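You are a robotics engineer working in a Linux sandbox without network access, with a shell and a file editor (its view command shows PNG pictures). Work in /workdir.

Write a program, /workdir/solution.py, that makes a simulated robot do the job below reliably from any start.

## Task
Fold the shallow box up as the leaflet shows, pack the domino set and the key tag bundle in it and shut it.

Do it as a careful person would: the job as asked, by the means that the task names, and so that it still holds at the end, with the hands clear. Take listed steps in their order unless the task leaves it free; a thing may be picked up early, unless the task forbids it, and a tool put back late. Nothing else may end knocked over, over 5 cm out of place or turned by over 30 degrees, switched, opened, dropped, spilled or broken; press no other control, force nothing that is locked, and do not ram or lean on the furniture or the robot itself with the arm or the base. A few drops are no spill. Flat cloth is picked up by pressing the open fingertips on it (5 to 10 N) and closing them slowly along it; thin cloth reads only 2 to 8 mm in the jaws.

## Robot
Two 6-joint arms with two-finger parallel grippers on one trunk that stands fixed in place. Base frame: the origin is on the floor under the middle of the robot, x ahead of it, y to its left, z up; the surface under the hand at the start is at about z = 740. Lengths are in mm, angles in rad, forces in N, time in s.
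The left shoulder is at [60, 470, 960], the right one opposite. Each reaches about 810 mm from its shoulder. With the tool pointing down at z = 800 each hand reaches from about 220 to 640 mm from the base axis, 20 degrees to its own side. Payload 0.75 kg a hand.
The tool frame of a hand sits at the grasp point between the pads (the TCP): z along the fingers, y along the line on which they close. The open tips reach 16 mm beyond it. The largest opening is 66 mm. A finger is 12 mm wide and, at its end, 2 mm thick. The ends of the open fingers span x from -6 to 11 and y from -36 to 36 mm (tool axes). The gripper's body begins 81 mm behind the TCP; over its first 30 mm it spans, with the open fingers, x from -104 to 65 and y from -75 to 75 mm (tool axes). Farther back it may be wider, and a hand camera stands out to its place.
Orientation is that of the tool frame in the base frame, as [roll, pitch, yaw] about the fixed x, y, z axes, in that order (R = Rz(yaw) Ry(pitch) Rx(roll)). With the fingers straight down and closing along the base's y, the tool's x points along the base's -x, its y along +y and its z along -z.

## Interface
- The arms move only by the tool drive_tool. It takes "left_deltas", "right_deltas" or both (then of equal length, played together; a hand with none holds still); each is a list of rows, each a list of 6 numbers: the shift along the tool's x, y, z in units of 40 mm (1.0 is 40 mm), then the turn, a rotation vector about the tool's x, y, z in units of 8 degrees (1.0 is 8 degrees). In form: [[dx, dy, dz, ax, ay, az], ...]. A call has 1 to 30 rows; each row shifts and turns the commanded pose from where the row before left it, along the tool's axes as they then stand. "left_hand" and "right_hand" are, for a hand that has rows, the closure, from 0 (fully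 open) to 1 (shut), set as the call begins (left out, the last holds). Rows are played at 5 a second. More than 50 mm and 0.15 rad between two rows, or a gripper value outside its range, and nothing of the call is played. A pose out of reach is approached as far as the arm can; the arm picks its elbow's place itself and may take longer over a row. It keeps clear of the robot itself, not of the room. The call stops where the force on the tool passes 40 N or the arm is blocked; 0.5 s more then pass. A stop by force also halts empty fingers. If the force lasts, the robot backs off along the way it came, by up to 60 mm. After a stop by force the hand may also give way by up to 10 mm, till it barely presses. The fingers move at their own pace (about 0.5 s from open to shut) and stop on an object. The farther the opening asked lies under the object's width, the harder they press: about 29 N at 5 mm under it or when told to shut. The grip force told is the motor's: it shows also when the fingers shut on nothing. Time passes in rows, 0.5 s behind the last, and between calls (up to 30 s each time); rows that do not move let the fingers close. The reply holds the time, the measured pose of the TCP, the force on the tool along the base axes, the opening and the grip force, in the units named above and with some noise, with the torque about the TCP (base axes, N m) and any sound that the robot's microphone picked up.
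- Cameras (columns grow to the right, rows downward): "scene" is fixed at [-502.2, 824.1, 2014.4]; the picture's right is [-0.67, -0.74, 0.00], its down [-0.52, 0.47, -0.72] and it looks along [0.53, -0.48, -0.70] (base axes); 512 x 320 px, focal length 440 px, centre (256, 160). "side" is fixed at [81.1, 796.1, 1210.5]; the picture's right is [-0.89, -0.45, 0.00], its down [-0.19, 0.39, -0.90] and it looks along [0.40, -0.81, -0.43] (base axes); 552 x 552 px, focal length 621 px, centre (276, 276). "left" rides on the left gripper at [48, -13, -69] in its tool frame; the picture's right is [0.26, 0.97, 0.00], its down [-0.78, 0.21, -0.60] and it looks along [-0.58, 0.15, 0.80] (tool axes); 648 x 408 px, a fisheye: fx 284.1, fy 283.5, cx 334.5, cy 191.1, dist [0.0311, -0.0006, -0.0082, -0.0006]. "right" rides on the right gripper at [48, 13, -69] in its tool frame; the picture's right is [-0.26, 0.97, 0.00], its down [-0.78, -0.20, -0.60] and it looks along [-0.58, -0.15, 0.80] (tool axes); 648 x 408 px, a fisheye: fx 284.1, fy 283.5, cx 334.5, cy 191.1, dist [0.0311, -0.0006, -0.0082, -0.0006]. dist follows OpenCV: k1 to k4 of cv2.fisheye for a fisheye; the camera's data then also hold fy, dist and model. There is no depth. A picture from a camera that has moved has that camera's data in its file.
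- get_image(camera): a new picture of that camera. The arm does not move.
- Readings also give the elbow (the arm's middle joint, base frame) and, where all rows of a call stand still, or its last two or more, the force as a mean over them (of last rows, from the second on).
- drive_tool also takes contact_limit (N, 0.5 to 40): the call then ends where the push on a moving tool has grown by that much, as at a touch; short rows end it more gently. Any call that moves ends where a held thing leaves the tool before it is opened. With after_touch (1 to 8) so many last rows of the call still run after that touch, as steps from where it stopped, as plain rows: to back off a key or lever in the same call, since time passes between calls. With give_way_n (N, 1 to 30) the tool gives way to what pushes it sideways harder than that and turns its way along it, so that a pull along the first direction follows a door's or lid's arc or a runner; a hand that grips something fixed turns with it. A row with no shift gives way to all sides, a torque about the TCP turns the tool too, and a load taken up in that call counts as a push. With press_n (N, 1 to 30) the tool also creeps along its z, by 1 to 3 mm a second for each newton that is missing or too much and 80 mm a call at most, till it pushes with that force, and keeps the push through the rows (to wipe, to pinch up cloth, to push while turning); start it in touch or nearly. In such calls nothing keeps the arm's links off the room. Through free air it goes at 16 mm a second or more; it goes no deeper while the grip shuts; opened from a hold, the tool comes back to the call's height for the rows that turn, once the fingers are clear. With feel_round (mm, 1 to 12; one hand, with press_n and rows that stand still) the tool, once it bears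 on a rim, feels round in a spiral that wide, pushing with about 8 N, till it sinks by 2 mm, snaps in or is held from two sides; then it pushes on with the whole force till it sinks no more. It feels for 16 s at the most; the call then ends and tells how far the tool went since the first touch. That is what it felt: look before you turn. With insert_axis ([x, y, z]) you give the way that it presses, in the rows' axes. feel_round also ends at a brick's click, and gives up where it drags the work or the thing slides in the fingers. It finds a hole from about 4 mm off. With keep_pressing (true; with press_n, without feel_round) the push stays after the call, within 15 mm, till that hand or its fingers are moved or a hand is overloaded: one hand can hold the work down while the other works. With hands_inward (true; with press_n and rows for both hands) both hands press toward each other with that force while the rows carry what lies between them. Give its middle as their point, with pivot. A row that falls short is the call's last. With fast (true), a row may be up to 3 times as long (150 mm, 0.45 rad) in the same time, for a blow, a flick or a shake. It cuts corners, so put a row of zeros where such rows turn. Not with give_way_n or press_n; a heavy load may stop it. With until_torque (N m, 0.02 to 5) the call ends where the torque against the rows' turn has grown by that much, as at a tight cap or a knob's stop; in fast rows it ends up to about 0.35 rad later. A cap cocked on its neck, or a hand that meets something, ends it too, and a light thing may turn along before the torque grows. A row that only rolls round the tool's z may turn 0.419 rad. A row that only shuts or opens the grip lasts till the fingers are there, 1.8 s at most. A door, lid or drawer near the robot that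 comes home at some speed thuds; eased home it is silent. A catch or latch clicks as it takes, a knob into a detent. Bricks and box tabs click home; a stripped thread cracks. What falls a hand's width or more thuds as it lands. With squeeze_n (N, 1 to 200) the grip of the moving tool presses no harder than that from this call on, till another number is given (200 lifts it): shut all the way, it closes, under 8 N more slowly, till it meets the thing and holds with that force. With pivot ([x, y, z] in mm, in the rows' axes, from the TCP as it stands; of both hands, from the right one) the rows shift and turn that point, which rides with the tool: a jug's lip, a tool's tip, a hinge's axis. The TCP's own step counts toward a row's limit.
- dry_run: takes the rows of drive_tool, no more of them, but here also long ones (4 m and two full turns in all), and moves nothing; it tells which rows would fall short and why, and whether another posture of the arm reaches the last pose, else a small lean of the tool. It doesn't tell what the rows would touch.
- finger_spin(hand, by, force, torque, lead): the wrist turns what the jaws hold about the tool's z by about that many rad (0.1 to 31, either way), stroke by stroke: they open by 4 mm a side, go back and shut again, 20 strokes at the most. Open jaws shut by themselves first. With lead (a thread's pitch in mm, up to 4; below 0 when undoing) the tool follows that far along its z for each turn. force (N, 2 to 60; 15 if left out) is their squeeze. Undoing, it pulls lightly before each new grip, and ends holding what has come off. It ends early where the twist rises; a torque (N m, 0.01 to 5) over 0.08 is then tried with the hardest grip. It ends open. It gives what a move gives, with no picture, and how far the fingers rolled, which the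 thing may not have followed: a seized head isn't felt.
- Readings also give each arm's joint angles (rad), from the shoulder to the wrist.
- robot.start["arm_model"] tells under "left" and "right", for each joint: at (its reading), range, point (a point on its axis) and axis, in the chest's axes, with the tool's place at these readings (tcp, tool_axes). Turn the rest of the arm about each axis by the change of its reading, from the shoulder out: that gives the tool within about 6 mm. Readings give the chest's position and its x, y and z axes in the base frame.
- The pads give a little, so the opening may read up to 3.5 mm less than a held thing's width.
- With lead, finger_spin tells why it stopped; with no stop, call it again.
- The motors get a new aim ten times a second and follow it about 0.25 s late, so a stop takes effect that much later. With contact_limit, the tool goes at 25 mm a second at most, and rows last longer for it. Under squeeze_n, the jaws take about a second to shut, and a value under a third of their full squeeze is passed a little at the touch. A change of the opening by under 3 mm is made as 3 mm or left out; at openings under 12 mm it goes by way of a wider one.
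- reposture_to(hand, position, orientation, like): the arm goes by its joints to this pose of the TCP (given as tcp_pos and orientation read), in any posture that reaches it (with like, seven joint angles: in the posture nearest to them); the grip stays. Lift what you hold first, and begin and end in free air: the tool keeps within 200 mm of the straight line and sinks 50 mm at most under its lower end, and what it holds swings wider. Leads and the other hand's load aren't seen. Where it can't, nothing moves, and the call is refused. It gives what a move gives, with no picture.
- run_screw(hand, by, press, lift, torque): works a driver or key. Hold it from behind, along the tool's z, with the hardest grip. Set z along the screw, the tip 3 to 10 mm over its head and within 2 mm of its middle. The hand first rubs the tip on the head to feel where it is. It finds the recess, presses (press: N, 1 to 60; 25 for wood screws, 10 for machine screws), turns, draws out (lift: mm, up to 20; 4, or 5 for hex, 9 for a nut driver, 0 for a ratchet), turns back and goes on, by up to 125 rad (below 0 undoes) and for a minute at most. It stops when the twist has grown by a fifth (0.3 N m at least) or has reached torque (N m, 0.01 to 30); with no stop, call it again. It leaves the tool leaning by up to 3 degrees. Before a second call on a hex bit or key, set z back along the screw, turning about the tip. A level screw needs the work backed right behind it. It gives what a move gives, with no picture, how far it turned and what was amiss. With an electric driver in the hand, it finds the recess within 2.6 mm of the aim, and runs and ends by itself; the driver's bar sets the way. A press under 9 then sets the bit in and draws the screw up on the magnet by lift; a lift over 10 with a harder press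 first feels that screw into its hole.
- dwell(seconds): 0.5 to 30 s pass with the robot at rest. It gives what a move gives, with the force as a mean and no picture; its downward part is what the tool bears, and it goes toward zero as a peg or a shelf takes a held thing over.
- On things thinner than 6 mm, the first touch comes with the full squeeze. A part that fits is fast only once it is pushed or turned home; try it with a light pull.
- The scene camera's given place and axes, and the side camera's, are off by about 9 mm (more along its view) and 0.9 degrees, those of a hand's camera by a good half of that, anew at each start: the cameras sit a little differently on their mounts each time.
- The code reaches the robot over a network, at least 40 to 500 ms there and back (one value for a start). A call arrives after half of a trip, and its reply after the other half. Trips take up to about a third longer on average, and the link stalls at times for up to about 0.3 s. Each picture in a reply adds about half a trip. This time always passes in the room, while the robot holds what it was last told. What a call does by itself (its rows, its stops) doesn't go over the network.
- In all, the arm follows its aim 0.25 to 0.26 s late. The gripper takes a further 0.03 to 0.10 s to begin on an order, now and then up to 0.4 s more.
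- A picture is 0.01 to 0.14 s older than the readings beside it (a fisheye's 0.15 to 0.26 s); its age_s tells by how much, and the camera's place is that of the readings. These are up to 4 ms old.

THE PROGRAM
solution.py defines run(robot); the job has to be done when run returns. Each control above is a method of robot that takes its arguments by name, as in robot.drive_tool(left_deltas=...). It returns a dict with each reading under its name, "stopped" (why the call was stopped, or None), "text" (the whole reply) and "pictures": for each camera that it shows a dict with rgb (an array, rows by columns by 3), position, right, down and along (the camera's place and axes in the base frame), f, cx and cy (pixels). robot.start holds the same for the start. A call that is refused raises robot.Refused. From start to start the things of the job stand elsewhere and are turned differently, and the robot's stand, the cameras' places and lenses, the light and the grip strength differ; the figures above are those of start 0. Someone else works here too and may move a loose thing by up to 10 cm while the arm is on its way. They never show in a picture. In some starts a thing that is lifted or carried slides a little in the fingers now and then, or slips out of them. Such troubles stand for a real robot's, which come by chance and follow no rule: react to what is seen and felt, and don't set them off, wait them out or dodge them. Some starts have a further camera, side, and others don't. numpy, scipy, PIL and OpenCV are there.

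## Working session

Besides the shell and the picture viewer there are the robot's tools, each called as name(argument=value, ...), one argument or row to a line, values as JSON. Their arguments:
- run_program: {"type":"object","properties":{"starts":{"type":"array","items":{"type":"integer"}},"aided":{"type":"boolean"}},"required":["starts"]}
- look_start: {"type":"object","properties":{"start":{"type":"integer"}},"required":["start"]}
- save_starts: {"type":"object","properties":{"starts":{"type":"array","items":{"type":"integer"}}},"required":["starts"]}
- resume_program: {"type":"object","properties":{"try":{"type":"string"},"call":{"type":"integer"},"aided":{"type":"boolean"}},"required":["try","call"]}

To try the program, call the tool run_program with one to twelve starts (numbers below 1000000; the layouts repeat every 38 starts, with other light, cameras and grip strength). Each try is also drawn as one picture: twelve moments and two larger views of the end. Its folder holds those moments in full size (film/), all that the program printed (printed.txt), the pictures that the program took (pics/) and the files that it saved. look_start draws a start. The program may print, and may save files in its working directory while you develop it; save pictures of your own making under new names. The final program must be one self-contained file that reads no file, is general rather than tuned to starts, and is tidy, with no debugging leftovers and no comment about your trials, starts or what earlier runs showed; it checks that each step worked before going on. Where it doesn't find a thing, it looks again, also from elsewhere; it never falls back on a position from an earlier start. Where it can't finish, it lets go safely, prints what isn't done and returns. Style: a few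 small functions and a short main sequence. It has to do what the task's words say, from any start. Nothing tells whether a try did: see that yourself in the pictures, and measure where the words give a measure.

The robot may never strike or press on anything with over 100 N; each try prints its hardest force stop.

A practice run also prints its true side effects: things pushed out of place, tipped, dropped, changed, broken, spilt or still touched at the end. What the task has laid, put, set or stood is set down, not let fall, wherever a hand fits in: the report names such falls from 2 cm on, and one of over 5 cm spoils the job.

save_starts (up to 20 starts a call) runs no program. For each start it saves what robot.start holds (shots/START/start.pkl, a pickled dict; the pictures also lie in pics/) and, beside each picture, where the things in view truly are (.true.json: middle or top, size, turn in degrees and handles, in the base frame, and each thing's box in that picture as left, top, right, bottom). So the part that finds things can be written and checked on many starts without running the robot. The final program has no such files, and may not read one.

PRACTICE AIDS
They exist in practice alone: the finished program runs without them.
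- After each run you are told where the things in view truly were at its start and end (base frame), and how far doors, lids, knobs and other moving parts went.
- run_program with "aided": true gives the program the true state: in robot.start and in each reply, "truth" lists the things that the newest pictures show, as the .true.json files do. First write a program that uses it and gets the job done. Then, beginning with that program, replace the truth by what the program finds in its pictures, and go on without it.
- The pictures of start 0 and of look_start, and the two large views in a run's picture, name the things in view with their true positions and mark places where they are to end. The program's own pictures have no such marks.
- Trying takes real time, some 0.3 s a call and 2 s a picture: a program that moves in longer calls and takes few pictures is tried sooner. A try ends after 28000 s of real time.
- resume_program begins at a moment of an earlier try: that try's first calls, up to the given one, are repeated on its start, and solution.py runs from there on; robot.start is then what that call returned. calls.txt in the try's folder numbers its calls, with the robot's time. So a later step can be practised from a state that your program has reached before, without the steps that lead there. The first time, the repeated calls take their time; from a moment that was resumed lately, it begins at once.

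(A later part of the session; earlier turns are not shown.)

```bash
cd /workdir; cat src/core.py
```

```text
"""Fold a mailer box up from its flat blank, pack two things in it and shut it.

Lengths are in mm, angles in degrees (joints in rad), forces in N. The box's frame has u across it, v towards
the lid and z up from the table. All is planned with the lid on the robot's left; where it lies on the right,
the world is mirrored and the hands swap roles.
"""
from collections import namedtuple
from contextlib import suppress
from itertools import product

import cv2
import numpy as np
from scipy.spatial.transform import Rotation

TABLE = 740.0
U, V, Z = np.eye(3)


class Failed(Exception):
    """A step did not work."""


def check(condition, trouble):
    if not condition:
        raise Failed(trouble)


# ---------------------------------------------------------------- geometry

def vec(*values):
    return np.array(values, float)


def turn(axis, degrees=1.0):
    return cv2.Rodrigues(np.radians(degrees) * np.asarray(axis, float))[0]


def rotvec(R):
    return Rotation.from_matrix(R).as_rotvec()


def unit(v):
    return v / np.maximum(np.linalg.norm(v, axis=-1, keepdims=True), 1e-9)


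def tool(yaw=0, tilt=0, towards=0):
    """Fingers down, closing along v turned by yaw, then tilted to point towards a heading."""
    return turn(turn(Z, towards) @ -V, tilt) @ turn(Z, yaw) @ np.diag([-1.0, 1.0, -1.0])


def tip(y=0.0):
    """A fingertip in tool axes, y from the middle of the jaws."""
    return vec(2.5, y, 16)


def finger(R, direction, width):
    """Of a hand's two fingertips, the one that lies towards a direction."""
    return tip(np.sign(R[:, 1] @ direction) * width / 2)


# The point `at` of the tool goes to p with orientation R and pushes with F. None keeps the last R or at.
Way = namedtuple('Way', 'p R at F')


class Frame:
    """A place on the table, or on a floor that lies on it."""

    def __init__(self, x=0.0, y=0.0, yaw=0.0, floor=0.0):
        self.pose, self.height = vec(x, y, yaw), TABLE + floor

    @classmethod
    def through(cls, point, place, yaw):
        """The frame with a yaw that has one of its points at a place."""
        return cls(*(place - turn(Z, yaw) @ point)[:2], yaw)

    @property
    def axes(self):
        return turn(Z, self.pose[2])

    def world(self, p):
        return np.asarray(p, float) @ self.axes.T + [*self.pose[:2], self.height]

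    def local(self, p):
        return (p - vec(*self.pose[:2], self.height)) @ self.axes

    def way(self, p, R=None, at=None, F=(0, 0, 0)):
        return Way(self.world(p), None if R is None else self.axes @ R, at, self.axes @ F)


# ---------------------------------------------------------------- arms

UPPER_ARM, FOREARM, HAND, ELBOW_BEND = 305.9, 300.0, 199.8, 0.1974
LOWEST, HIGHEST = vec(-3.05, -1.81, 0.035, -3.05, -1.83, -3.05), vec(3.05, 1.22, 3.1, 3.05, 2.19, 3.05)
STIFFNESS = vec(46, 300, 280, 25, 200, 15) * 1000      # N mm per rad
FRICTION = vec(2.6, 12.8, 6.5, 3.5, 3.8, 2) / 1000     # rad that a joint trails its command
FLANGE = np.array([[0, 0, 1.0], [0, 1, 0], [-1, 0, 0]])
OPEN = 66


def spin(axis, rad):
    return cv2.Rodrigues(rad * axis)[0]


class Arm:
    """One arm. It plans in true joint angles and makes up for their offsets, sag, friction and give."""

    def __init__(self, rig, side):
        self.rig, self.side = rig, side
        self.name = 'left' if side * rig.mirror[1] > 0 else 'right'
        self.shoulder = vec(60, 470 * side, 960)
        self.errors = np.zeros(15)      # joint offsets, the camera's shift and turn on its mount, the shoulder's shift
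        start, M = rig.robot.start, rig.mirror
        R, camera = Rotation.from_euler('xyz', start[self.name + '_orientation']).as_matrix(), start['pictures'][self.name]
        self.mount = (M * ((np.array(camera['position']) - start[self.name + '_tcp_pos']) @ R),
                      M[:, None] * (R.T @ np.array([camera['right'], camera['down'], camera['along']]).T))
        self.at = tip()
        self.resync()
        self.sent = self.holding(self.aim)

    def chain(self, q):
        """The tool's position and orientation, and a point on each joint's axis with its direction."""
        s, R = -self.side, spin(Z, -self.side * q[0])
        elbow = self.shoulder + R @ spin(V, q[1] + ELBOW_BEND) @ Z * UPPER_ARM
        fore = R @ spin(V, q[1] + q[2] - np.pi / 2) @ spin(U, s * q[3])
        wrist, hand = elbow + fore[:, 0] * FOREARM, fore @ spin(V, q[4]) @ spin(U, s * q[5])
        axes = [s * Z, R[:, 1], R[:, 1], s * fore[:, 0], fore[:, 1], s * hand[:, 0]]
        points = [self.shoulder, self.shoulder, elbow, wrist, wrist, wrist]
        return wrist + hand[:, 0] * HAND, hand @ FLANGE, np.array(points), np.array(axes)

    def solve(self, p, R):
        """The joint angles for a tool pose, or None."""
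        s, w = -self.side, p - R[:, 2] * HAND - self.shoulder - self.errors[12:]
        d = np.linalg.norm(w)
        if not 150 < d < UPPER_ARM + FOREARM - 2:
            return None
        q0 = s * np.arctan2(w[1], w[0])
        q1 = np.arccos(w[2] / d) - np.arccos((UPPER_ARM ** 2 + d * d - FOREARM ** 2) / (2 * UPPER_ARM * d)) - ELBOW_BEND
        q2 = np.arccos((d * d - UPPER_ARM ** 2 - FOREARM ** 2) / (2 * UPPER_ARM * FOREARM)) + ELBOW_BEND
        M = (spin(Z, s * q0) @ spin(V, q1 + q2 - np.pi / 2)).T @ R @ FLANGE.T
        q = vec(q0, q1, q2, s * np.arctan2(M[1, 0], -M[2, 0]), np.arccos(np.clip(M[0, 0], -1, 1)),
                s * np.arctan2(M[0, 1], M[0, 2]))
        return q if np.all((LOWEST < q - self.offsets) & (q - self.offsets < HIGHEST)) else None

    def sag(self, q):
        """What the command must exceed the joint angles by to carry the arm's weight."""
        _, R, points, axes = self.chain(q)
        masses = [(0.75, points[3] + R[:, 2] * 90), (0.7, points[2:4].mean(0)), (0.8, points[1:3].mean(0))]
        shoulder, elbow = (sum(m * np.cross(p - points[j], Z) @ axes[j] for m, p in masses[:4 - j]) for j in (1, 2))
        return vec(0, 31.4 * shoulder, 21.6 * elbow, 0, 0, 0) / 1e6

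    @property
    def other(self):
        return self.rig.arms[self.side < 0]

    @property
    def offsets(self):
        return np.radians(self.errors[:6])

    @property
    def joints(self):
        return np.delete(self.rig.reading[self.name + '_joint angles'], 2)

    @property
    def width(self):
        return self.rig.reading[self.name + '_width']

    @property
    def force(self):
        return self.rig.mirror * self.rig.reading[self.name + '_force']

    @property
    def torque(self):
        return 1000 * self.rig.axial * self.rig.reading[self.name + '_ft_torque']

    def target(self, at=None):
        return self.goal[0] + self.goal[1] @ (self.at if at is None else at)

    def where(self, at=None):
        p, R = self.chain(self.joints + self.offsets)[:2]
        return p + R @ (self.at if at is None else at) + self.errors[12:]

    def camera(self, joints):
        p, R = self.chain(joints + self.offsets)[:2]
        return p + R @ (self.mount[0] + self.errors[6:9]) + self.errors[12:], R @ turn(self.errors[9:12]) @ self.mount[1]

    def resync(self, q=None):
        """Plan on from the joint angles q, else from where the arm stands."""
        self.aim = self.joints + self.offsets if q is None else q
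        p, R = self.chain(self.aim)[:2]
        self.goal, self.push, self.slack = (p + self.errors[12:], R), np.zeros(3), np.zeros(6)

    def holding(self, q):
        """The commanded pose that keeps the arm at the joint angles q."""
        return self.chain(q - self.offsets + self.sag(q))[:2]

    def reaches(self, way):
        p = way.p - way.R @ way.at
        return all(self.solve(p + margin * unit(p - self.shoulder), way.R) is not None for margin in (0, 12))

    def jump(self, way):
        """Go through free air by the joints."""
        q, M = self.solve(way.p - way.R @ way.at, way.R), self.rig.mirror
        check(q is not None, f'the {self.name} hand cannot reach {way.p.round()}')
        p, R = self.holding(q)
        angles = Rotation.from_matrix(M[:, None] * R * M).as_euler('xyz')
        stop = self.rig.call('reposture_to', hand=self.name, position=(M * p).tolist(), orientation=angles.tolist(),
                             like=np.insert(q - self.offsets, 2, 0).tolist())
        check(not stop, stop)
        self.at, self.sent = way.at, (p, R)
        self.resync(q)

    def command(self, point, R, push):
        """The pose to send so that the tool's point comes there and pushes that hard."""
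        q = self.solve(point - R @ self.at, R)
        check(q is not None and abs(q - self.aim).max() < 0.8, f'the {self.name} hand cannot reach {point.round()}')
        _, _, points, axes = self.chain(q)
        aim = q + np.cross(axes, point - points) @ push / STIFFNESS
        self.slack, self.aim = np.clip(self.slack + (aim - self.aim) / 0.002, -1, 1), aim
        return self.chain(aim - self.offsets + self.sag(q) + self.slack * FRICTION)[:2]

    def go(self, *ways, grip=None, squeeze=None, step=30, swing=6, hold=0):
        """Go straight from way to way, by at most step mm and swing degrees a row, then rest for hold rows."""
        poses = []
        for way in ways:
            (p, R), self.at = self.goal, self.at if way.at is None else way.at
            start, twist = p + R @ self.at, np.zeros(3) if way.R is None else rotvec(R.T @ way.R)
            n = int(max(np.linalg.norm(way.p - start) / step, np.degrees(np.linalg.norm(twist)) / swing) * 0.999) + 1
            poses += [self.command(start + f * (way.p - start), R @ spin(twist, f), self.push + f * (way.F - self.push))
                      for f in np.arange(1, n + 1) / n]
            R = R @ spin(twist, 1)
            self.goal, self.push = (way.p - R @ self.at, R), way.F
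        options = {} if grip is None else {self.name + '_hand': float(np.clip(1 - grip / OPEN, 0, 1))}
        if squeeze:
            options['squeeze_n'] = squeeze
        poses = poses or [self.sent]
        self.play(poses + poses[-1:] * hold, options)

    def play(self, poses, options):
        """Send poses as rows. Card that slips off the fingers stops a call; then both arms take up their aims again."""
        while poses:
            rows, done, M, A, other = [], [], self.rig.mirror, self.rig.axial, self.other.sent
            for (p0, R0), (p1, R1) in zip([self.sent] + poses, poses):
                shift, twist = (p1 - p0) @ R0, rotvec(R0.T @ R1)
                n = int(max(np.linalg.norm(shift) / 48, np.linalg.norm(twist) / 0.145)) + 1
                if len(rows) + n > 30:
                    break
                rows += [[*M * (shift @ spin(twist, i / n)) / 40 / n, *A * np.degrees(twist) / 8 / n] for i in range(n)]
                done.append(len(rows))
            stop = self.rig.call('drive_tool', **{self.name + '_deltas': np.array(rows).tolist()}, **options)
            if not stop:
                self.sent, poses = poses[len(done) - 1], poses[len(done):]
                continue
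            check('left the tool' in stop, stop)
            poses = poses[min(np.searchsorted(done, int(stop.split()[3])), len(done) - 1):]
            self.other.play([other], {})

    def bear(self, F):
        """Push with F from where the fingertip has come to rest, so that no error of place adds to the force."""
        self.go(Way(self.where(), None, None, F), hold=1)

    def press(self, way, force):
        """Feel down for the card at a way's point and bear on it."""
        self.go(way._replace(p=way.p + 10 * Z))
        for height in range(4, -13, -2):
            self.go(way._replace(p=way.p + height * Z))
            if self.force[2] > 12 or self.where()[2] > self.target()[2] + 5:
                return self.bear(-force * Z)
        raise Failed('the card is not where it was expected')

    def lower(self, way, distance):
        """Feel down the last stretch to a way's point. Tells how far over it the hand comes to rest."""
        for above in range(distance, -1, -4):
            self.go(way._replace(p=way.p + above * Z))
            if self.force[2] > 9 and self.where()[2] > self.target()[2] + 2.5:
                break
        return self.where()[2] - way.p[2]

    def rise(self, height):
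        """Ease off and go straight up to a height over the table."""
        p = self.target()
        if p[2] < TABLE + height - 1 or self.push.any():
            self.go(*(Way(vec(*p[:2], z), None, None, np.zeros(3)) for z in (p[2], max(p[2], TABLE + height))))

    def hover(self, way, grip, height=90):
        """Go over a way's point through free air, and set the jaws there."""
        self.rise(min(height, 110))
        self.jump(Way(vec(*way.p[:2], TABLE + height), way.R, way.at, np.zeros(3)))
        self.go(grip=grip, squeeze=200)


class Rig:
    """The robot, seen as it is or in a mirror. One arm works at the box's front and one at its back."""

    def __init__(self, robot):
        self.robot, self.reading, self.clicks = robot, robot.start, 0
        self.edge, self.views = 380, []      # x of the table's front edge, and the pictures that map the table
        self.things = {}                     # where the things to be packed were last seen
        self.face(1)

    def face(self, sign):
        self.mirror, self.axial = vec(1, sign, 1), vec(sign, 1, sign)
        self.front, self.back = self.arms = Arm(self, -1), Arm(self, 1)

    def over_table(self, points):
        """Which points lie over the part of the table that is worked on."""
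        return (points[..., 0] > self.edge + 4) & (points[..., 0] < 610) & (abs(points[..., 1]) < 480)

    def call(self, control, **arguments):
        try:
            self.reading = getattr(self.robot, control)(**arguments)
        except self.robot.Refused as refusal:
            return f'refused: {refusal}'
        self.clicks += sum(line.count('click') for line in self.reading['text'].split('\n') if line.startswith('heard'))
        for arm in self.arms if self.reading['stopped'] else ():
            arm.sent = arm.holding(arm.joints + arm.offsets)
        return self.reading['stopped']

    def wait(self, seconds):
        self.call('dwell', seconds=seconds)
```

```bash
cd /workdir; cat src/skills.py
```

```text
# ---------------------------------------------------------------- working the card

class Hinge:
    """A crease as a hand works it: a point on it, the way its flap points when flat, and the flap's length."""

    def __init__(self, u, v, outward, length, z=CARD / 2):
        self.origin, self.outward, self.length, self.axis = vec(u, v, z), outward, length, np.cross(outward, Z)

    def turn(self, angle):
        return turn(self.axis, angle)

    def along(self, angle):
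        return self.turn(angle) @ self.outward

    def point(self, r, angle, outside=0.0):
        return self.origin + r * self.along(angle) + outside * self.along(angle - 90)

    def angle(self, p):
        """How far the flap is folded if p lies on its outer face."""
        across, up = (p - self.origin) @ -self.outward, p[2] - self.origin[2]
        return 180 - np.degrees(np.arctan2(up, across) - np.arcsin(1.5 / max(np.hypot(up, across), 2)))


CREASES = {'inner': Hinge(0, -138.4, -V, 47.1), 'flap': Hinge(0, 284.6, V, 40.4),
           **{('side', s): Hinge(76.5 * s, -58, s * U, 49.8) for s in (1, -1)},
           **{('wing', s): Hinge(72 * s, 235, s * U, 41.3) for s in (1, -1)}}


def corner_towards(R, direction):
    """The end of the shut fingertips' edge that lies towards a direction."""
    return vec(8 if R[:, 0] @ direction > 0 else -5, 0, 16)


def pin(arm, box, force=21):
    """Pin the base or the lid to the table with shut fingers, the hand leaning out of the other one's way."""
    u, v, towards = (0, 64, -90) if arm is arm.rig.back else (-15, 155, 80)
    way = box.way((u, v, CARD), tool(0, 40, towards), tip())
    if arm.push[2] > 1 - force or np.linalg.norm(arm.where() - way.p) > 12:
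        rest(arm.other)
        arm.hover(way, grip=0)
        arm.press(way, force)


def prise(arm, box, hinge, yaw, most):
    """Break a flat crease: one fingertip pins the card behind it, the other takes the flap's edge and tips it up.

    Both tips hold by friction alone, and the outer one only if it reaches right down to the table."""
    length, inward, anchor = hinge.length, -hinge.outward, hinge.point(-10, 0, -1.5)
    width, lean, p = length + 16, -5.0, anchor.copy()

    def way(F):
        return box.way(p, hinge.turn(lean) @ tool(yaw), finger(tool(yaw), inward, width + 2), F)

    def bear(push=0, weight=22, **jaws):
        arm.go(way(push * inward - (weight + 2) * Z), swing=2, **jaws)
        p[2] -= np.clip(weight - arm.force[2], -10, 5) / 10
        trace(f'{arm.width - length:.1f}/{arm.force[2]:.0f}' if jaws else f'{arm.torque @ box.axes @ hinge.axis / -arm.force[2]:.0f}')

    def rock(step):
        """Lean until the weight is on the inner tip or, leaning back, on the outer one."""
        nonlocal lean
        while -7 < lean < 1 and np.sign(step) * arm.torque @ box.axes @ hinge.axis > -12 * arm.force[2]:
            lean += step
            bear()
    arm.hover(way(0 * Z), grip=width)
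    arm.press(way(0 * Z), 20)
    p = box.local(arm.target())
    rock(0.35)
    p[:2], width = anchor[:2], length + 9
    bear(grip=length - 4, squeeze=10, hold=6)
    width = arm.width
    bear(grip=width + 1, hold=3)
    rock(-0.3)
    bear(4, 23, grip=width - 4, squeeze=10, hold=5)
    width, p[:2] = arm.width, box.local(arm.where(finger(tool(yaw), inward, arm.width + 2)))[:2]
    trace(f'b{(hinge.origin - p) @ hinge.outward:.1f} |')
    for lean, squeeze, weight in ((3, 9, 25), (9, 10, 26), (14, 10, 27), (19, 10, 27), (24, 10, 27), (30, 9, 26),
                                  (38, 8, 24), (45, 7, 22)):
        before = arm.width
        bear(4, weight, grip=length - 3.5, squeeze=squeeze)
        held = lean < 5 or arm.width > before - 3.3
        at_crease = arm.width < length + (lean - 36) / 10
        if not held or at_crease or lean >= most:
            break
    arm.rig.wait(3)
    dbg(f'prise {lean}', arm)
    lean, p, sunk = min(lean, 24), box.local(arm.where()), lean > 30 and not held
    arm.go(Way(arm.where(), None, None, -15 * Z), grip=width + 3, hold=2)
    arm.go(way(-8 * Z), squeeze=200, hold=1)
    if sunk:      # the inner tip may be stuck in the crease: lever it out against the flap
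        width = 20
        arm.go(way(-6 * Z), grip=width, hold=2)
        while lean > -16 and arm.reaches(way(0 * Z)):
            lean -= 2
            bear(0, 13)
    arm.rise(80)
    return held and lean > 20


def sweep(arm, box, hinge, end):
    """Lift a broken flap by its edge with shut fingers, push it over to an angle and hold it there to set."""
    length, (yaw, tilt, stiffness) = hinge.length, (0, 0, 1) if end > 140 else (90, 20, 0.5)
    at, hard = corner_towards(tool(yaw), -hinge.outward), end > 160      # the ears make a side hard to press down

    def way(angle, down=0):
        R = hinge.turn(-tilt * np.clip((150 - angle) / 60, 0, 1)) @ tool(yaw)
        torque, depth = (22 + angle) * stiffness, np.interp(angle, (0, 30, 110, 140), (8, 11, 9, 3 if hard else 10))
        if angle < 100 - tilt:
            pull = torque / length * hinge.along(angle + 90) - 3 * np.cos(np.radians(angle)) * hinge.along(angle)
            return box.way(hinge.point(length, angle, 1.5) + depth * hinge.turn(10) @ R[:, 2], R, at, pull)
        pull = torque / (length - depth) * hinge.along(angle + 90)
        return box.way(hinge.point(length - depth, angle, 1.5), R, at, pull + down * hinge.along(255))
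    first = box.local(way(18).p)
    first[2] = max(first[2], 6)
    start = first + 8 * hinge.outward
    arm.hover(way(18)._replace(p=box.world(start)), grip=0)
    arm.go(box.way(start + 12 * Z))
    arm.go(box.way(start), box.way(first), *map(way, np.linspace(24, min(end, 150), (min(end, 150) - 18) // 6)), step=8, hold=1)
    for down in range(4, 25, 4) if hard else [0]:
        arm.go(way(end, down), step=5, hold=1)
        trace(f'{hinge.angle(box.local(arm.where())):.0f}/{arm.force[2]:.0f}')
        if hinge.angle(box.local(arm.where())) > end - 4 or arm.force[2] > 30:
            break
    arm.rig.wait(10)
    reached = hinge.angle(box.local(arm.where())) > end - 12
    dbg('swept', arm)
    arm.go(*(box.way(hinge.point(length - 6, angle, 1.5), F=(angle - 90) / 20 * hinge.along(angle + 90))
             for angle in np.linspace(end - 10, 95, 5)),
           box.way(hinge.point(length - 6, min(76, end * 0.5), 3)), box.way(hinge.point(length + 45, min(84, end * 0.55), 8)))
    return reached


def twist_ear(arm, box, s):
    """Pinch a front ear and twist it well past square, keeping its side upright."""
    def way(angle, side=91, height=21):
        lean, twist = turn(V, s * (90 - side)), turn(Z, -s * angle)
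        return box.way(vec(76.5 * s, -78.2, 1.5) + lean @ (twist @ (-36 * V) + height * Z), lean @ twist @ tool(90 * s), tip())
    start = max(-25, box.angles['front ear', s])
    arm.hover(way(start, 94), grip=58)
    arm.go(way(start, 94))
    arm.go(grip=0, hold=2)
    dbg('ear', arm)
    check(1 < arm.width < 6, 'the ear is not between the fingers')
    arm.go(*map(way, np.linspace(start, 152, 24)), swing=8, hold=1)
    arm.rig.wait(8)
    dbg('twisted', arm)
    arm.go(*map(way, np.linspace(152, 90, 9)), swing=8)
    arm.go(way(90), way(90), way(90, height=80), grip=22)


FRONT = Hinge(0, -81.6, -V, 49.9)


def on_inner_wall(r, wall, top, inner):
    """A point on the inner wall's outer face; its angle and that of the wall's top count from the front wall."""
    return FRONT.point(49.9, wall) + 6.9 * FRONT.along(wall + top) + FRONT.point(r, wall + inner, 1.5) - FRONT.origin


def lift_front(arm, box, width):
    """Raise the front wall by the inner wall's edge, the jaws opening on the way."""
    def way(wall, width=0):
        inner = min(15 + 0.67 * wall, 42)
        tilt, depth = np.interp(wall + inner, (15, 88, 132), (-30, -25, 0)), np.interp(wall, (0, 30, 90), (6, 12, 16))
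        R = FRONT.turn(tilt) @ tool()
        at_edge = on_inner_wall(47.1, wall, inner / 2, inner) + depth * FRONT.along(tilt - 63) + 2 * FRONT.along(tilt)
        on_face = on_inner_wall(47.1 - depth, wall, inner / 2, inner) + 2 * FRONT.along(wall + inner - 90)
        pull = (0.5 + wall / 60) * FRONT.along(wall + 90) - 2 * np.cos(np.radians(wall)) * FRONT.along(wall)
        blend = np.clip((wall + inner - tilt - 117) / 10, 0, 1)
        return box.way(at_edge + blend * (on_face - at_edge), R, finger(R, V, width), pull)
    start = box.local(way(0).p) - 8 * V
    arm.hover(way(0)._replace(p=box.world(start)), grip=0)
    arm.go(box.way(start + 10 * Z))
    arm.go(box.way(start), way(0), step=5)
    arm.go(*map(way, range(3, 61, 3)))
    arm.go(*(way(wall, width) for wall in range(63, 91, 3)), grip=width)


def roll_top(arm, box):
    """Roll the wall's top over the ears, pressing close to its crease so that this is the one that gives."""
    width = 26
    lift_front(arm, box, width)
    dbg('wall up', arm)
    inner, outer = (finger(tool(), side, width) for side in (V, -V))
    arm.go(*(box.way(on_inner_wall(32, 90, 16, angle), FRONT.turn(1.25 * (45 - angle)) @ tool(), inner,
                     4 * FRONT.along(angle + 180)) for angle in (50, 55, 60, 65)), hold=1)
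    for top, angle, tilt, F in ((20, 65, -33, (0, 5, -13)), (45, 90, -22, (0, 5, -13)), (70, 115, -10, (0, 3, -12)),
                                (92, 132, 0, (0, 1, -11))):
        arm.go(box.way(on_inner_wall(10, 90, top, angle), FRONT.turn(tilt) @ tool(), outer, F), step=3, swing=4, hold=1)
    arm.rig.wait(8)
    dbg('rolled', arm)
    arm.go(box.way(on_inner_wall(11, 90, 60, 95)), box.way((0, -85, 110)), step=12)


def tuck_inner_wall(arm, box):
    """Stand the front wall up with one finger, fold the inner wall down with the other and pinch them together."""
    def way(p, tilt, width, F=(0, 0, 0)):
        return box.way(p, FRONT.turn(tilt) @ tool(), finger(tool(), -V, width), F)
    start = FRONT.point(40, 40, 5)
    arm.hover(way(start - 55 * V, -40, OPEN), grip=OPEN)
    arm.go(way(start, -40, OPEN))
    arm.go(*(way(FRONT.point(40, wall, 1.5), -40, OPEN, max(0, wall - 50) / 10 * FRONT.along(wall + 90))
             for wall in range(45, 91, 9)), hold=1)
    for width, tilt, z, down in ((55, -40, 41, 0), (45, -32, 41, 0), (42, -14, 37, 2), (38, 0, 32, 2), (33, 0, 20, 4),
                                 (33, 0, 9, 3), (25, 0, 9, 1), (17, 0, 9, 1)):
        arm.go(way((0, -83.1, z), tilt, width, (0, 1, -down)), grip=width, swing=4, step=5, hold=1)
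    dbg('deep', arm)
    arm.go(way((0, -78.5, 9), 0, 0), grip=0, hold=3)
    dbg('pinched', arm)
    check(arm.width < 12, 'the inner wall does not fold down')
    for width, squeeze in ((0, 12), (10.5, 200), (0, 6)):      # the tabs find their slots as the pinch eases
        room = np.clip(box.local(arm.where())[2] - 6, 0, 1.5)
        arm.go(Way(arm.where() - room * Z, None, None, -6 * Z), grip=width, squeeze=squeeze, hold=5)
        if arm.rig.clicks:
            break
    arm.bear(0 * Z)
    arm.go(grip=24, squeeze=200, hold=1)
    arm.go(way((0, -78.5, 9), 0, 0), grip=40)
    arm.rise(100)


def press_top(arm, box):
    """Press the front wall's top until the tabs are home in their slots."""
    p = vec(0, -76.5, 53)
    arm.hover(box.way(p, tool(90), tip()), grip=0)
    arm.go(box.way(p + 8 * Z), box.way(p), step=8)
    for force in (6, 13, 20):
        arm.go(box.way(p - force / 8 * Z, F=-force * Z), hold=2)
    dbg('pressed', arm)
    arm.rise(100)


def clamp_front(arm, box):
    """Hold the box by its front wall."""
    p = vec(0, -78, 26)
    arm.hover(box.way(p, tool(), tip()), grip=36)
    arm.go(box.way(p))
    arm.go(grip=0, hold=3)
    dbg('clamp', arm)
    check(4 < arm.width < 14, 'the front wall is not between the fingers')
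    arm.go(box.way(p, F=-10 * Z))


def unclamp(arm, box):
    arm.go(box.way((0, -78, 28)), grip=30, hold=2)
    arm.rise(90)


def push_ear(arm, box, s):
    """Push a back ear round by its top edge, well past square."""
    hinge, R, at = vec(76.5 * s, 78.2, 49), tool(90, 18, -55), vec(2.5, 0, 2)

    def way(angle, force=0):
        along, ahead = turn(Z, s * angle) @ V, turn(Z, s * (angle + 90)) @ V
        return box.way(hinge + 36 * along - 10 * ahead, R, at, force * ahead)
    arm.hover(way(-66), grip=0, height=110)
    arm.go(way(-66))
    arm.go(*(way(angle, np.clip((angle + 50) / 25, 0, 2)) for angle in range(-56, 165, 10)), way(166, 3), hold=1)
    arm.rig.wait(9)
    dbg('pushed', arm)
    arm.go(*(way(angle, (angle - 90) / 35) for angle in range(150, 80, -15)), way(85))
    arm.rise(120)


# ---------------------------------------------------------------- the lid

BACK = Hinge(0, 81.6, V, 202)      # the back wall and the lid, taken as one flap
LID = Hinge(0, 81.6, V, 152.8, z=51.7)      # the lid on the upright back wall, shut at 180 degrees


def break_back(arm, box):
    """Lift the lid by its flap far enough for it to stay off the table."""
    def way(angle, lead=0, r=18):
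        flap = angle + 66 + lead
        return box.way(BACK.point(203, angle) + r * BACK.along(flap), BACK.turn(flap - 90) @ tool(), tip())
    arm.hover(way(0, r=90), grip=36)
    arm.go(way(0))
    arm.go(grip=0, hold=2)
    check(1 < arm.width < 6, 'the flap is not between the fingers')
    arm.go(*(way(angle, angle / 8) for angle in range(4, 49, 4)))
    arm.rig.wait(6)
    dbg('lifted', arm)
    arm.go(*(way(angle, angle / 8) for angle in (40, 33, 27, 20, 14)))
    arm.go(way(14, 2), way(14, 2), way(14, 2, 70), grip=30)


def swing_lid(rig, box):
    """Raise the back wall and swing the lid most of the way over, while the front hand keeps the box from sliding."""
    R = BACK.turn(-42) @ tool(90)
    at = corner_towards(R, -V)

    def rising(angle):
        depth, blend = np.interp(angle, (7, 50, 70), (20, 22, 35)), np.clip((angle - 60) / 10, 0, 1)
        at_edge, on_face = BACK.point(202, angle) + depth * BACK.along(-116), BACK.point(202 - depth, angle, 1.5)
        pull = 0.7 * BACK.along(angle + 90) - np.cos(np.radians(angle)) * BACK.along(angle)
        return box.way(at_edge + blend * (on_face - at_edge), R, at, pull)

    def falling(angle):
        r = 117 - 1.3 * max(0, angle - 25)
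        return box.way(LID.point(r, 90 + angle, 1.5), R, at, 82 / r * LID.along(200 + 0.6 * angle))
    start = box.local(rising(12).p) + 35 * V
    rig.back.go(box.way(box.local(rig.back.where()) + vec(0, 40, 10)), box.way(start + vec(0, 15, 60), R, at),
                box.way(start), grip=0, swing=8)
    rig.back.go(*map(rising, range(12, 61, 3)))
    dbg('60', rig.back)
    unclamp(rig.front, box)
    rig.front.go(box.way((0, -135, 80), tool(0, 48, 90)))
    rig.front.go(box.way((0, -110, 30)), box.way((0, -86, 30)), grip=0)
    rig.back.go(*map(rising, range(63, 91, 3)))
    rig.back.go(*map(falling, range(5, 66, 5)))
    dbg('65', rig.back, rig.front)
    check(rig.back.where()[2] - rig.back.target()[2] < 15, 'a wing has caught on a side')
    rig.front.go(box.way((0, -145, 40)), box.way((0, -150, 110)))


def tuck_flap(rig, box):
    """Cup the lid's front corner between the jaws, bend the flap in behind the front wall and lower the lid."""
    front, back, width = rig.front, rig.back, 58
    upper, lower = (finger(tool(), side, width) for side in (V, -V))

    def cup(gap, flap, outside=0, inward=0):
        p = LID.point(152.8, 180 - gap) + 24 * LID.along(180 - gap + flap) + (1.5 + outside) * LID.along(90 - gap + flap)
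        tilt = np.degrees(np.arcsin((LID.point(0, 180 - gap, 1.5) - p) @ LID.along(90 - gap) / width)) - gap
        return box.way(p + inward * V, LID.turn(tilt) @ tool(), lower, -0.4 * Z)
    first = cup(20, 64, outside=8)
    front.go(first._replace(p=first.p + 35 * Z, F=np.zeros(3)), first, grip=width)
    dbg('cup', front, back)
    back.go(box.way(box.local(back.where()) + vec(0, 10, 20)), *map(box.way, ((0, 105, 70), (0, 100, 32), (0, 85, 32))))
    back.go(box.way((0, 84, 32), F=-1.8 * V))
    inward = 5
    front.go(cup(20, 75, inward=1), cup(19, 92, inward=3), cup(18, 106, inward=inward), step=3, hold=1)
    for _ in range(6):
        short = box.local(back.where())[1] - 83.1 + box.local(cup(18, 106).p)[1] - box.local(front.where())[1]
        dbg(f'push {short:.1f}', front, back)
        if short < 1.2:
            break
        inward += 1.5 * short
        front.go(cup(18, 106, inward=inward), step=3, hold=1)
    front.go(cup(14, 106, inward=inward), cup(11, 105, inward=inward), step=3, hold=1)
    dbg('in', front, back)
    back.go(box.way((0, 84, 32), F=-0.5 * V))
    front.go(box.way(LID.point(124, 170, 1.5), None, upper, -0.5 * Z), step=4)
    dbg('free', front, back)
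    for force in (1, 2, 3, 4, 5.5, 7, 9):
        front.go(box.way(LID.point(124, 180, 1.5), F=-force * Z), step=4, hold=1)
        dbg(f'press {force}', front)
        if box.local(front.where())[2] < 52.5:
            break
    rig.wait(8)
    back.go(box.way((0, 95, 35)), box.way((0, 200, 150)))
    front.go(box.way(LID.point(124, 180, 8)), box.way((0, -60, 120)))
```

```bash
cd /workdir; cat src/main.py
```

```text
# ---------------------------------------------------------------- moving things

def stations(rig):
    """Where the box is to lie for its front, for its lid and for packing, so that all is in reach.

    The flaps on the near side lie either well on the table or well over its edge, where no finger catches on it."""
    x = np.clip(402, rig.edge + 86, rig.edge + 96) if rig.edge > 290 else max(410, rig.edge + 150)
    beyond = max(0, x - 400)
    return vec(x, -85 - 1.5 * beyond, 0), vec(x, -85 + 0.75 * beyond, 0), vec(400 + 0.9 * beyond, -20 + 0.3 * beyond, 0)


def touch(arm, box, end, force):
    """Press on the hand's end of the box, at a point that it can follow until the box lies at `end`."""
    leans = ((0, 25, 70), (0, 40, 55), (-40, 40, 55), (45, 25, 90))
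    spots = (205, 245, 270) if arm.side > 0 else (-20, -50, -105)
    for v, (u, tilt, towards) in product(spots if box.angles['front'] else spots[::-1], leans):
        p, R = vec(u, v, CARD), tool(0, tilt, -arm.side * towards)
        points = [frame.world(p) for frame in (box, end)]
        if all(arm.rig.over_table(q - 12 * U) and q[0] > 275 and arm.reaches(Way(q + z * Z, R, tip(), None)) for q in points for z in (0, 90)):
            way = Way(points[0], R, tip(), 0 * Z)
            arm.hover(way, grip=0)
            arm.press(way, force)
            return p
    raise Failed('the box is out of reach')


def slide(arm, points, weight, pull):
    """Draw the card along with the pressing fingertip, which gives a little and bears less as the arm draws in."""
    flat, height = vec(1, 1, 0), arm.target() * Z
    headings = unit(np.diff([arm.target(), *points], axis=0) * flat)
    weight *= 1 + 0.2 * headings[0] @ unit((arm.shoulder - points[0]) * flat)
    arm.go(Way(arm.target(), None, None, pull * headings[0] - weight * Z),
           *(Way(p * flat + height + 2 * heading, None, None, pull * heading - weight * Z) for p, heading in zip(points, headings)),
           step=10)
    trace(f'w{weight:.0f} F{I(arm.force)} e{I((points[-1] - arm.where())[:2])}')
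    arm.bear(-4 * Z)
    arm.rise(90)


def drag(rig, box, point, goal):
    """Turn the box square about a fingertip of the front hand, then slide a point of it to a goal with that hand."""
    yaw = box.pose[2] if abs(box.pose[2]) < 2.5 else -np.sign(box.pose[2])
    end = Frame.through(point, goal, yaw)
    p = touch(rig.front, box, end, 8)
    if yaw != box.pose[2]:
        frames = [Frame.through(p, rig.front.where(), angle) for angle in np.linspace(box.pose[2], yaw, 7)]
        box.pose = frames[0].pose
        q = touch(rig.back, box, frames[-1], 16)
        slide(rig.back, [frame.world(q) for frame in frames[1:]], 20, 7)
        rest(rig.back)
    rig.front.bear(-16 * Z)
    slide(rig.front, [end.world(p)], 18, 4)
    box.pose = end.pose


def place(rig, box, station, arm):
    """Bring the box to one of its stations; what counts is the end that is worked on there."""
    point = (-58, 235, 0)[station] * V
    goal = Frame(*stations(rig)[station]).world(point)
    for _ in range(4):
        locate(arm, box)
        if np.all(abs(box.world(point) - goal) < (7, 10, 1)) and abs(box.pose[2]) < 4.5:
            return
        rest(*rig.arms)
        drag(rig, box, point, goal)
        rest(arm.other)
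    raise Failed('the box does not slide into place')


def holds(arm, name):
    return abs(arm.width - THINGS[name][1:]).min() < 6


def pick_up(arm, name, place, R):
    """Take a thing across its width and lift it."""
    arm.hover(place.way(12 * Z, R, tip()), grip=min(OPEN, THINGS[name][1] + 18))
    check(arm.lower(place.way(12 * Z), 20) < 6, f'the fingers do not pass the {name}')
    arm.go(grip=0, hold=3)
    dbg('grasp', arm)
    check(holds(arm, name), f'the {name} is not between the fingers')
    arm.rise(90)


def put_down(arm, name, place, R):
    """Carry the thing in the hand to a place and let go of it once it stands."""
    arm.go(place.way(90 * Z, R), swing=8, hold=1)
    check(holds(arm, name), f'the {name} has slipped out of the hand')
    check(arm.lower(place.way(10 * Z), 56) < 16, f'something lies under the {name}')
    dbg('down', arm)
    arm.go(grip=arm.width + 7, hold=2)
    arm.rise(100)


def move_thing(rig, name, source, goal):
    """Move a thing from one place to another; where that fails, it is put back."""
    arm = arm_for(rig, source)
    R = grasp_tool(arm, source)
    pick_up(arm, name, source, R)
    try:
        put_down(arm, name, goal, R)
        rig.things[name] = goal
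    except Failed:
        arm.resync()
        if holds(arm, name):
            arm.rise(90)
            put_down(arm, name, source, R)
        raise


# ---------------------------------------------------------------- the steps

def free_table(rig, box):
    """The part of the table that neither the box nor the hands will pass over."""
    first, _, last = stations(rig)
    seen = cv2.morphologyEx(np.uint8(table_map(rig)), cv2.MORPH_OPEN, np.ones((9, 9)))
    table, (x, y, _) = cv2.fillConvexPoly(seen, cv2.convexHull(cv2.findNonZero(seen)), 1), ROOM.points().T
    busy = np.uint8((abs(x - first[0]) < 150) & (y > first[1] - 235) & (y < last[1] + 360)).T
    for f in np.linspace(0, 1, 10):
        busy |= Box(*box.pose + f * (first - box.pose)).silhouette(vec(0, 0, 1e7), ROOM)
    return table & ~cv2.dilate(busy, np.ones((9, 9)))


def lay_ready(rig, box, name):
    """See that a thing to be packed lies out of the way and in easy reach."""
    free, (length, width, _), source = free_table(rig, box), THINGS[name], find_thing(rig, box, name)
    arm = arm_for(rig, source)
    outline = source.world([(u * length / 2, v * width / 2, 0) for u in (-1, 0, 1) for v in (-1, 1)])
    column, row = np.int32(ROOM.pixels(outline, vec(0, 0, 1e7))).T
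    dbg(f'{name} {source.pose} {free[row, column]}')
    if not free[row, column].all() or not np.allclose(grasp_tool(arm, source), GRASP):
        spots = ROOM.points()[cv2.erode(free, np.ones((39, 21))) > 0]
        spot = spots[np.linalg.norm(spots - vec(440, 430 * arm.side, TABLE), axis=1).argmin()]
        move_thing(rig, name, source, Frame(*spot[:2]))
    rest(arm)


def loosen(rig, box, name):
    """Break a flap's crease so that the flap stands off the table."""
    hinge = CREASES[name]
    arm = rig.arms[int(hinge.origin[1] > 0)]
    place(rig, box, int(arm is rig.back), arm)
    box.expected = {name: 10}
    if prise(arm, box, hinge, -90 * arm.side * abs(hinge.outward[0]), 43 - 1.3 * box.angles[name]):
        box.angles[name], box.expected[name] = 15, 25
    locate(arm, box)
    check(box.angles[name] > 14.5, 'the flap slipped off the finger')
    box.loose.add(name)


def raise_flap(rig, box, name):
    """Fold a side, a wing or the lid's flap so far over that it stays up."""
    hinge = CREASES[name]
    arm = rig.arms[int(hinge.origin[1] > 0)]
    end, least = {'flap': (108, 50), ('wing', 1): (152, 88), ('wing', -1): (158, 88)}.get(name, (163, 88))
    ears = [('front ear', name[1]), ('back ear', name[1])] if arm is rig.front else []
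    if name not in box.loose:
        loosen(rig, box, name)
    locate(arm, box)
    pin(arm.other, box)
    box.expected = {name: 0.6 * end, **dict.fromkeys(ears, -45)}
    reached = sweep(arm, box, hinge, end)
    locate(arm, box)
    if box.angles[name] < 35:
        box.loose.remove(name)
        box.angles.update(dict.fromkeys(ears, 0))
    check(reached and box.angles[name] > least, 'the flap does not stay up')


def fold_front_ear(rig, box, s):
    locate(rig.front, box)
    pin(rig.back, box)
    box.expected = {('side', s): 90, ('front ear', s): 87}
    twist_ear(rig.front, box, s)
    locate(rig.front, box)
    check(box.angles['front ear', s] > 65, 'the ear does not stay in')


def roll_front(rig, box):
    locate(rig.front, box)
    pin(rig.back, box)
    box.expected = {'front': 52, 'top': 54, 'inner': 22}
    roll_top(rig.front, box)
    locate(rig.front, box)
    check(box.angles['front'] > 35 and box.angles['top'] + box.angles['inner'] > 50, 'the front wall is not rolled over')


def lock_front(rig, box):
    locate(rig.front, box)
    pin(rig.back, box)
    box.expected = {'front': 90, 'top': 90, 'inner': 90}
    if box.angles['front'] < 80 or not rig.clicks:
        tuck_inner_wall(rig.front, box)
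    dbg('tucked')
    press_top(rig.front, box)
    locate(rig.front, box)
    check(box.angles['front'] > 80 and rig.clicks, 'the tabs are not in their slots')
    box.angles.update(front=90, top=90, inner=90)


def fold_back_ear(rig, box, s):
    place(rig, box, 2, rig.back)
    clamp_front(rig.front, box)
    box.expected = {('back ear', s): 103}
    push_ear(rig.back, box, s)
    unclamp(rig.front, box)
    locate(rig.back, box)
    check(box.angles['back ear', s] > 80, 'the ear does not stay in')


def pack(rig, box, name):
    """Lay a thing across the box, where it leaves room for the other one and for the lid's wings and flap."""
    width, in_front = THINGS[name][1], name == min(THINGS, key=lambda thing: rig.things[thing].pose[1])
    slot = vec(0, width / 2 - 46.5 if in_front else 54 - width / 2, CARD)
    place(rig, box, 2, rig.back)
    for _ in range(4):
        rest(*rig.arms)
        source = find_thing(rig, box, name)
        error = np.r_[(box.local(source.world(0 * Z)) - slot)[:2], (source.pose[2] - box.pose[2] + 90) % 180 - 90]
        dbg(f'{name} off {error}')
        if np.all(abs(error) < (5, 7, 6)):
            return rest(*rig.arms)
        move_thing(rig, name, source, Frame(*box.world(slot)[:2], box.pose[2], CARD))
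    raise Failed(f'the {name} does not lie in its place')


def shut_lid(rig, box):
    place(rig, box, 2, rig.back)
    clamp_front(rig.front, box)
    box.expected = {'back': 88, 'lid': 92}
    if box.angles['back'] < 25:
        break_back(rig.back, box)
    swing_lid(rig, box)
    tuck_flap(rig, box)
    rest(*rig.arms)
    rig.wait(10)
    locate(rig.front, box)
    check(box.angles['back'] + box.angles['lid'] > 172, 'the lid does not stay shut')


STEPS = [
    *((f'lay the {name} ready', lay_ready, name) for name in THINGS),
    *(('break the creases of the tray', loosen, name) for name in (('side', 1), ('side', -1), 'inner')),
    *(('raise the sides', raise_flap, ('side', s)) for s in (1, -1)),
    *(('fold the front ears in', fold_front_ear, s) for s in (1, -1)),
    ('roll the front wall over', roll_front),
    ('lock the front wall', lock_front),
    *(('break the creases of the lid', loosen, name) for name in (('wing', 1), ('wing', -1), 'flap')),
    *(('raise the wings and the flap', raise_flap, name) for name in (('wing', 1), ('wing', -1), 'flap')),
    *(('fold the back ears in', fold_back_ear, s) for s in (1, -1)),
    *((f'pack the {name}', pack, name) for name in THINGS),
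    ('shut the lid', shut_lid)]


# ---------------------------------------------------------------- the whole job

def let_go(rig):
    """Ease off, open the fingers a little and take both hands away."""
    for arm in rig.arms:
        arm.resync()
    for arm in rig.arms:
        with suppress(Failed):
            arm.go(grip=arm.width + 12 * (arm.width > 1), squeeze=200, hold=3)
            rest(arm)


def attempt(rig, step, *arguments, tries=12):
    """Do a step, again if need be."""
    for _ in range(tries):
        try:
            return step(rig, *arguments)
        except (Failed, ValueError, cv2.error) as trouble:
            reason = trouble
            dbg(f'RETRY {trouble}', *rig.arms)
            let_go(rig)
    raise Failed(reason)


def run(robot):
    rig, done = Rig(robot), 0
    try:
        box = attempt(rig, survey, tries=2)
        for done, (_, step, *arguments) in enumerate(STEPS):
            attempt(rig, step, box, *arguments)
    except Failed as trouble:
        print(f'Stopped: {trouble}. Not done:', ', '.join(dict.fromkeys(step[0] for step in STEPS[done:])))
    else:
        rest(*rig.arms)
        print('The box is folded, packed and shut.')
```

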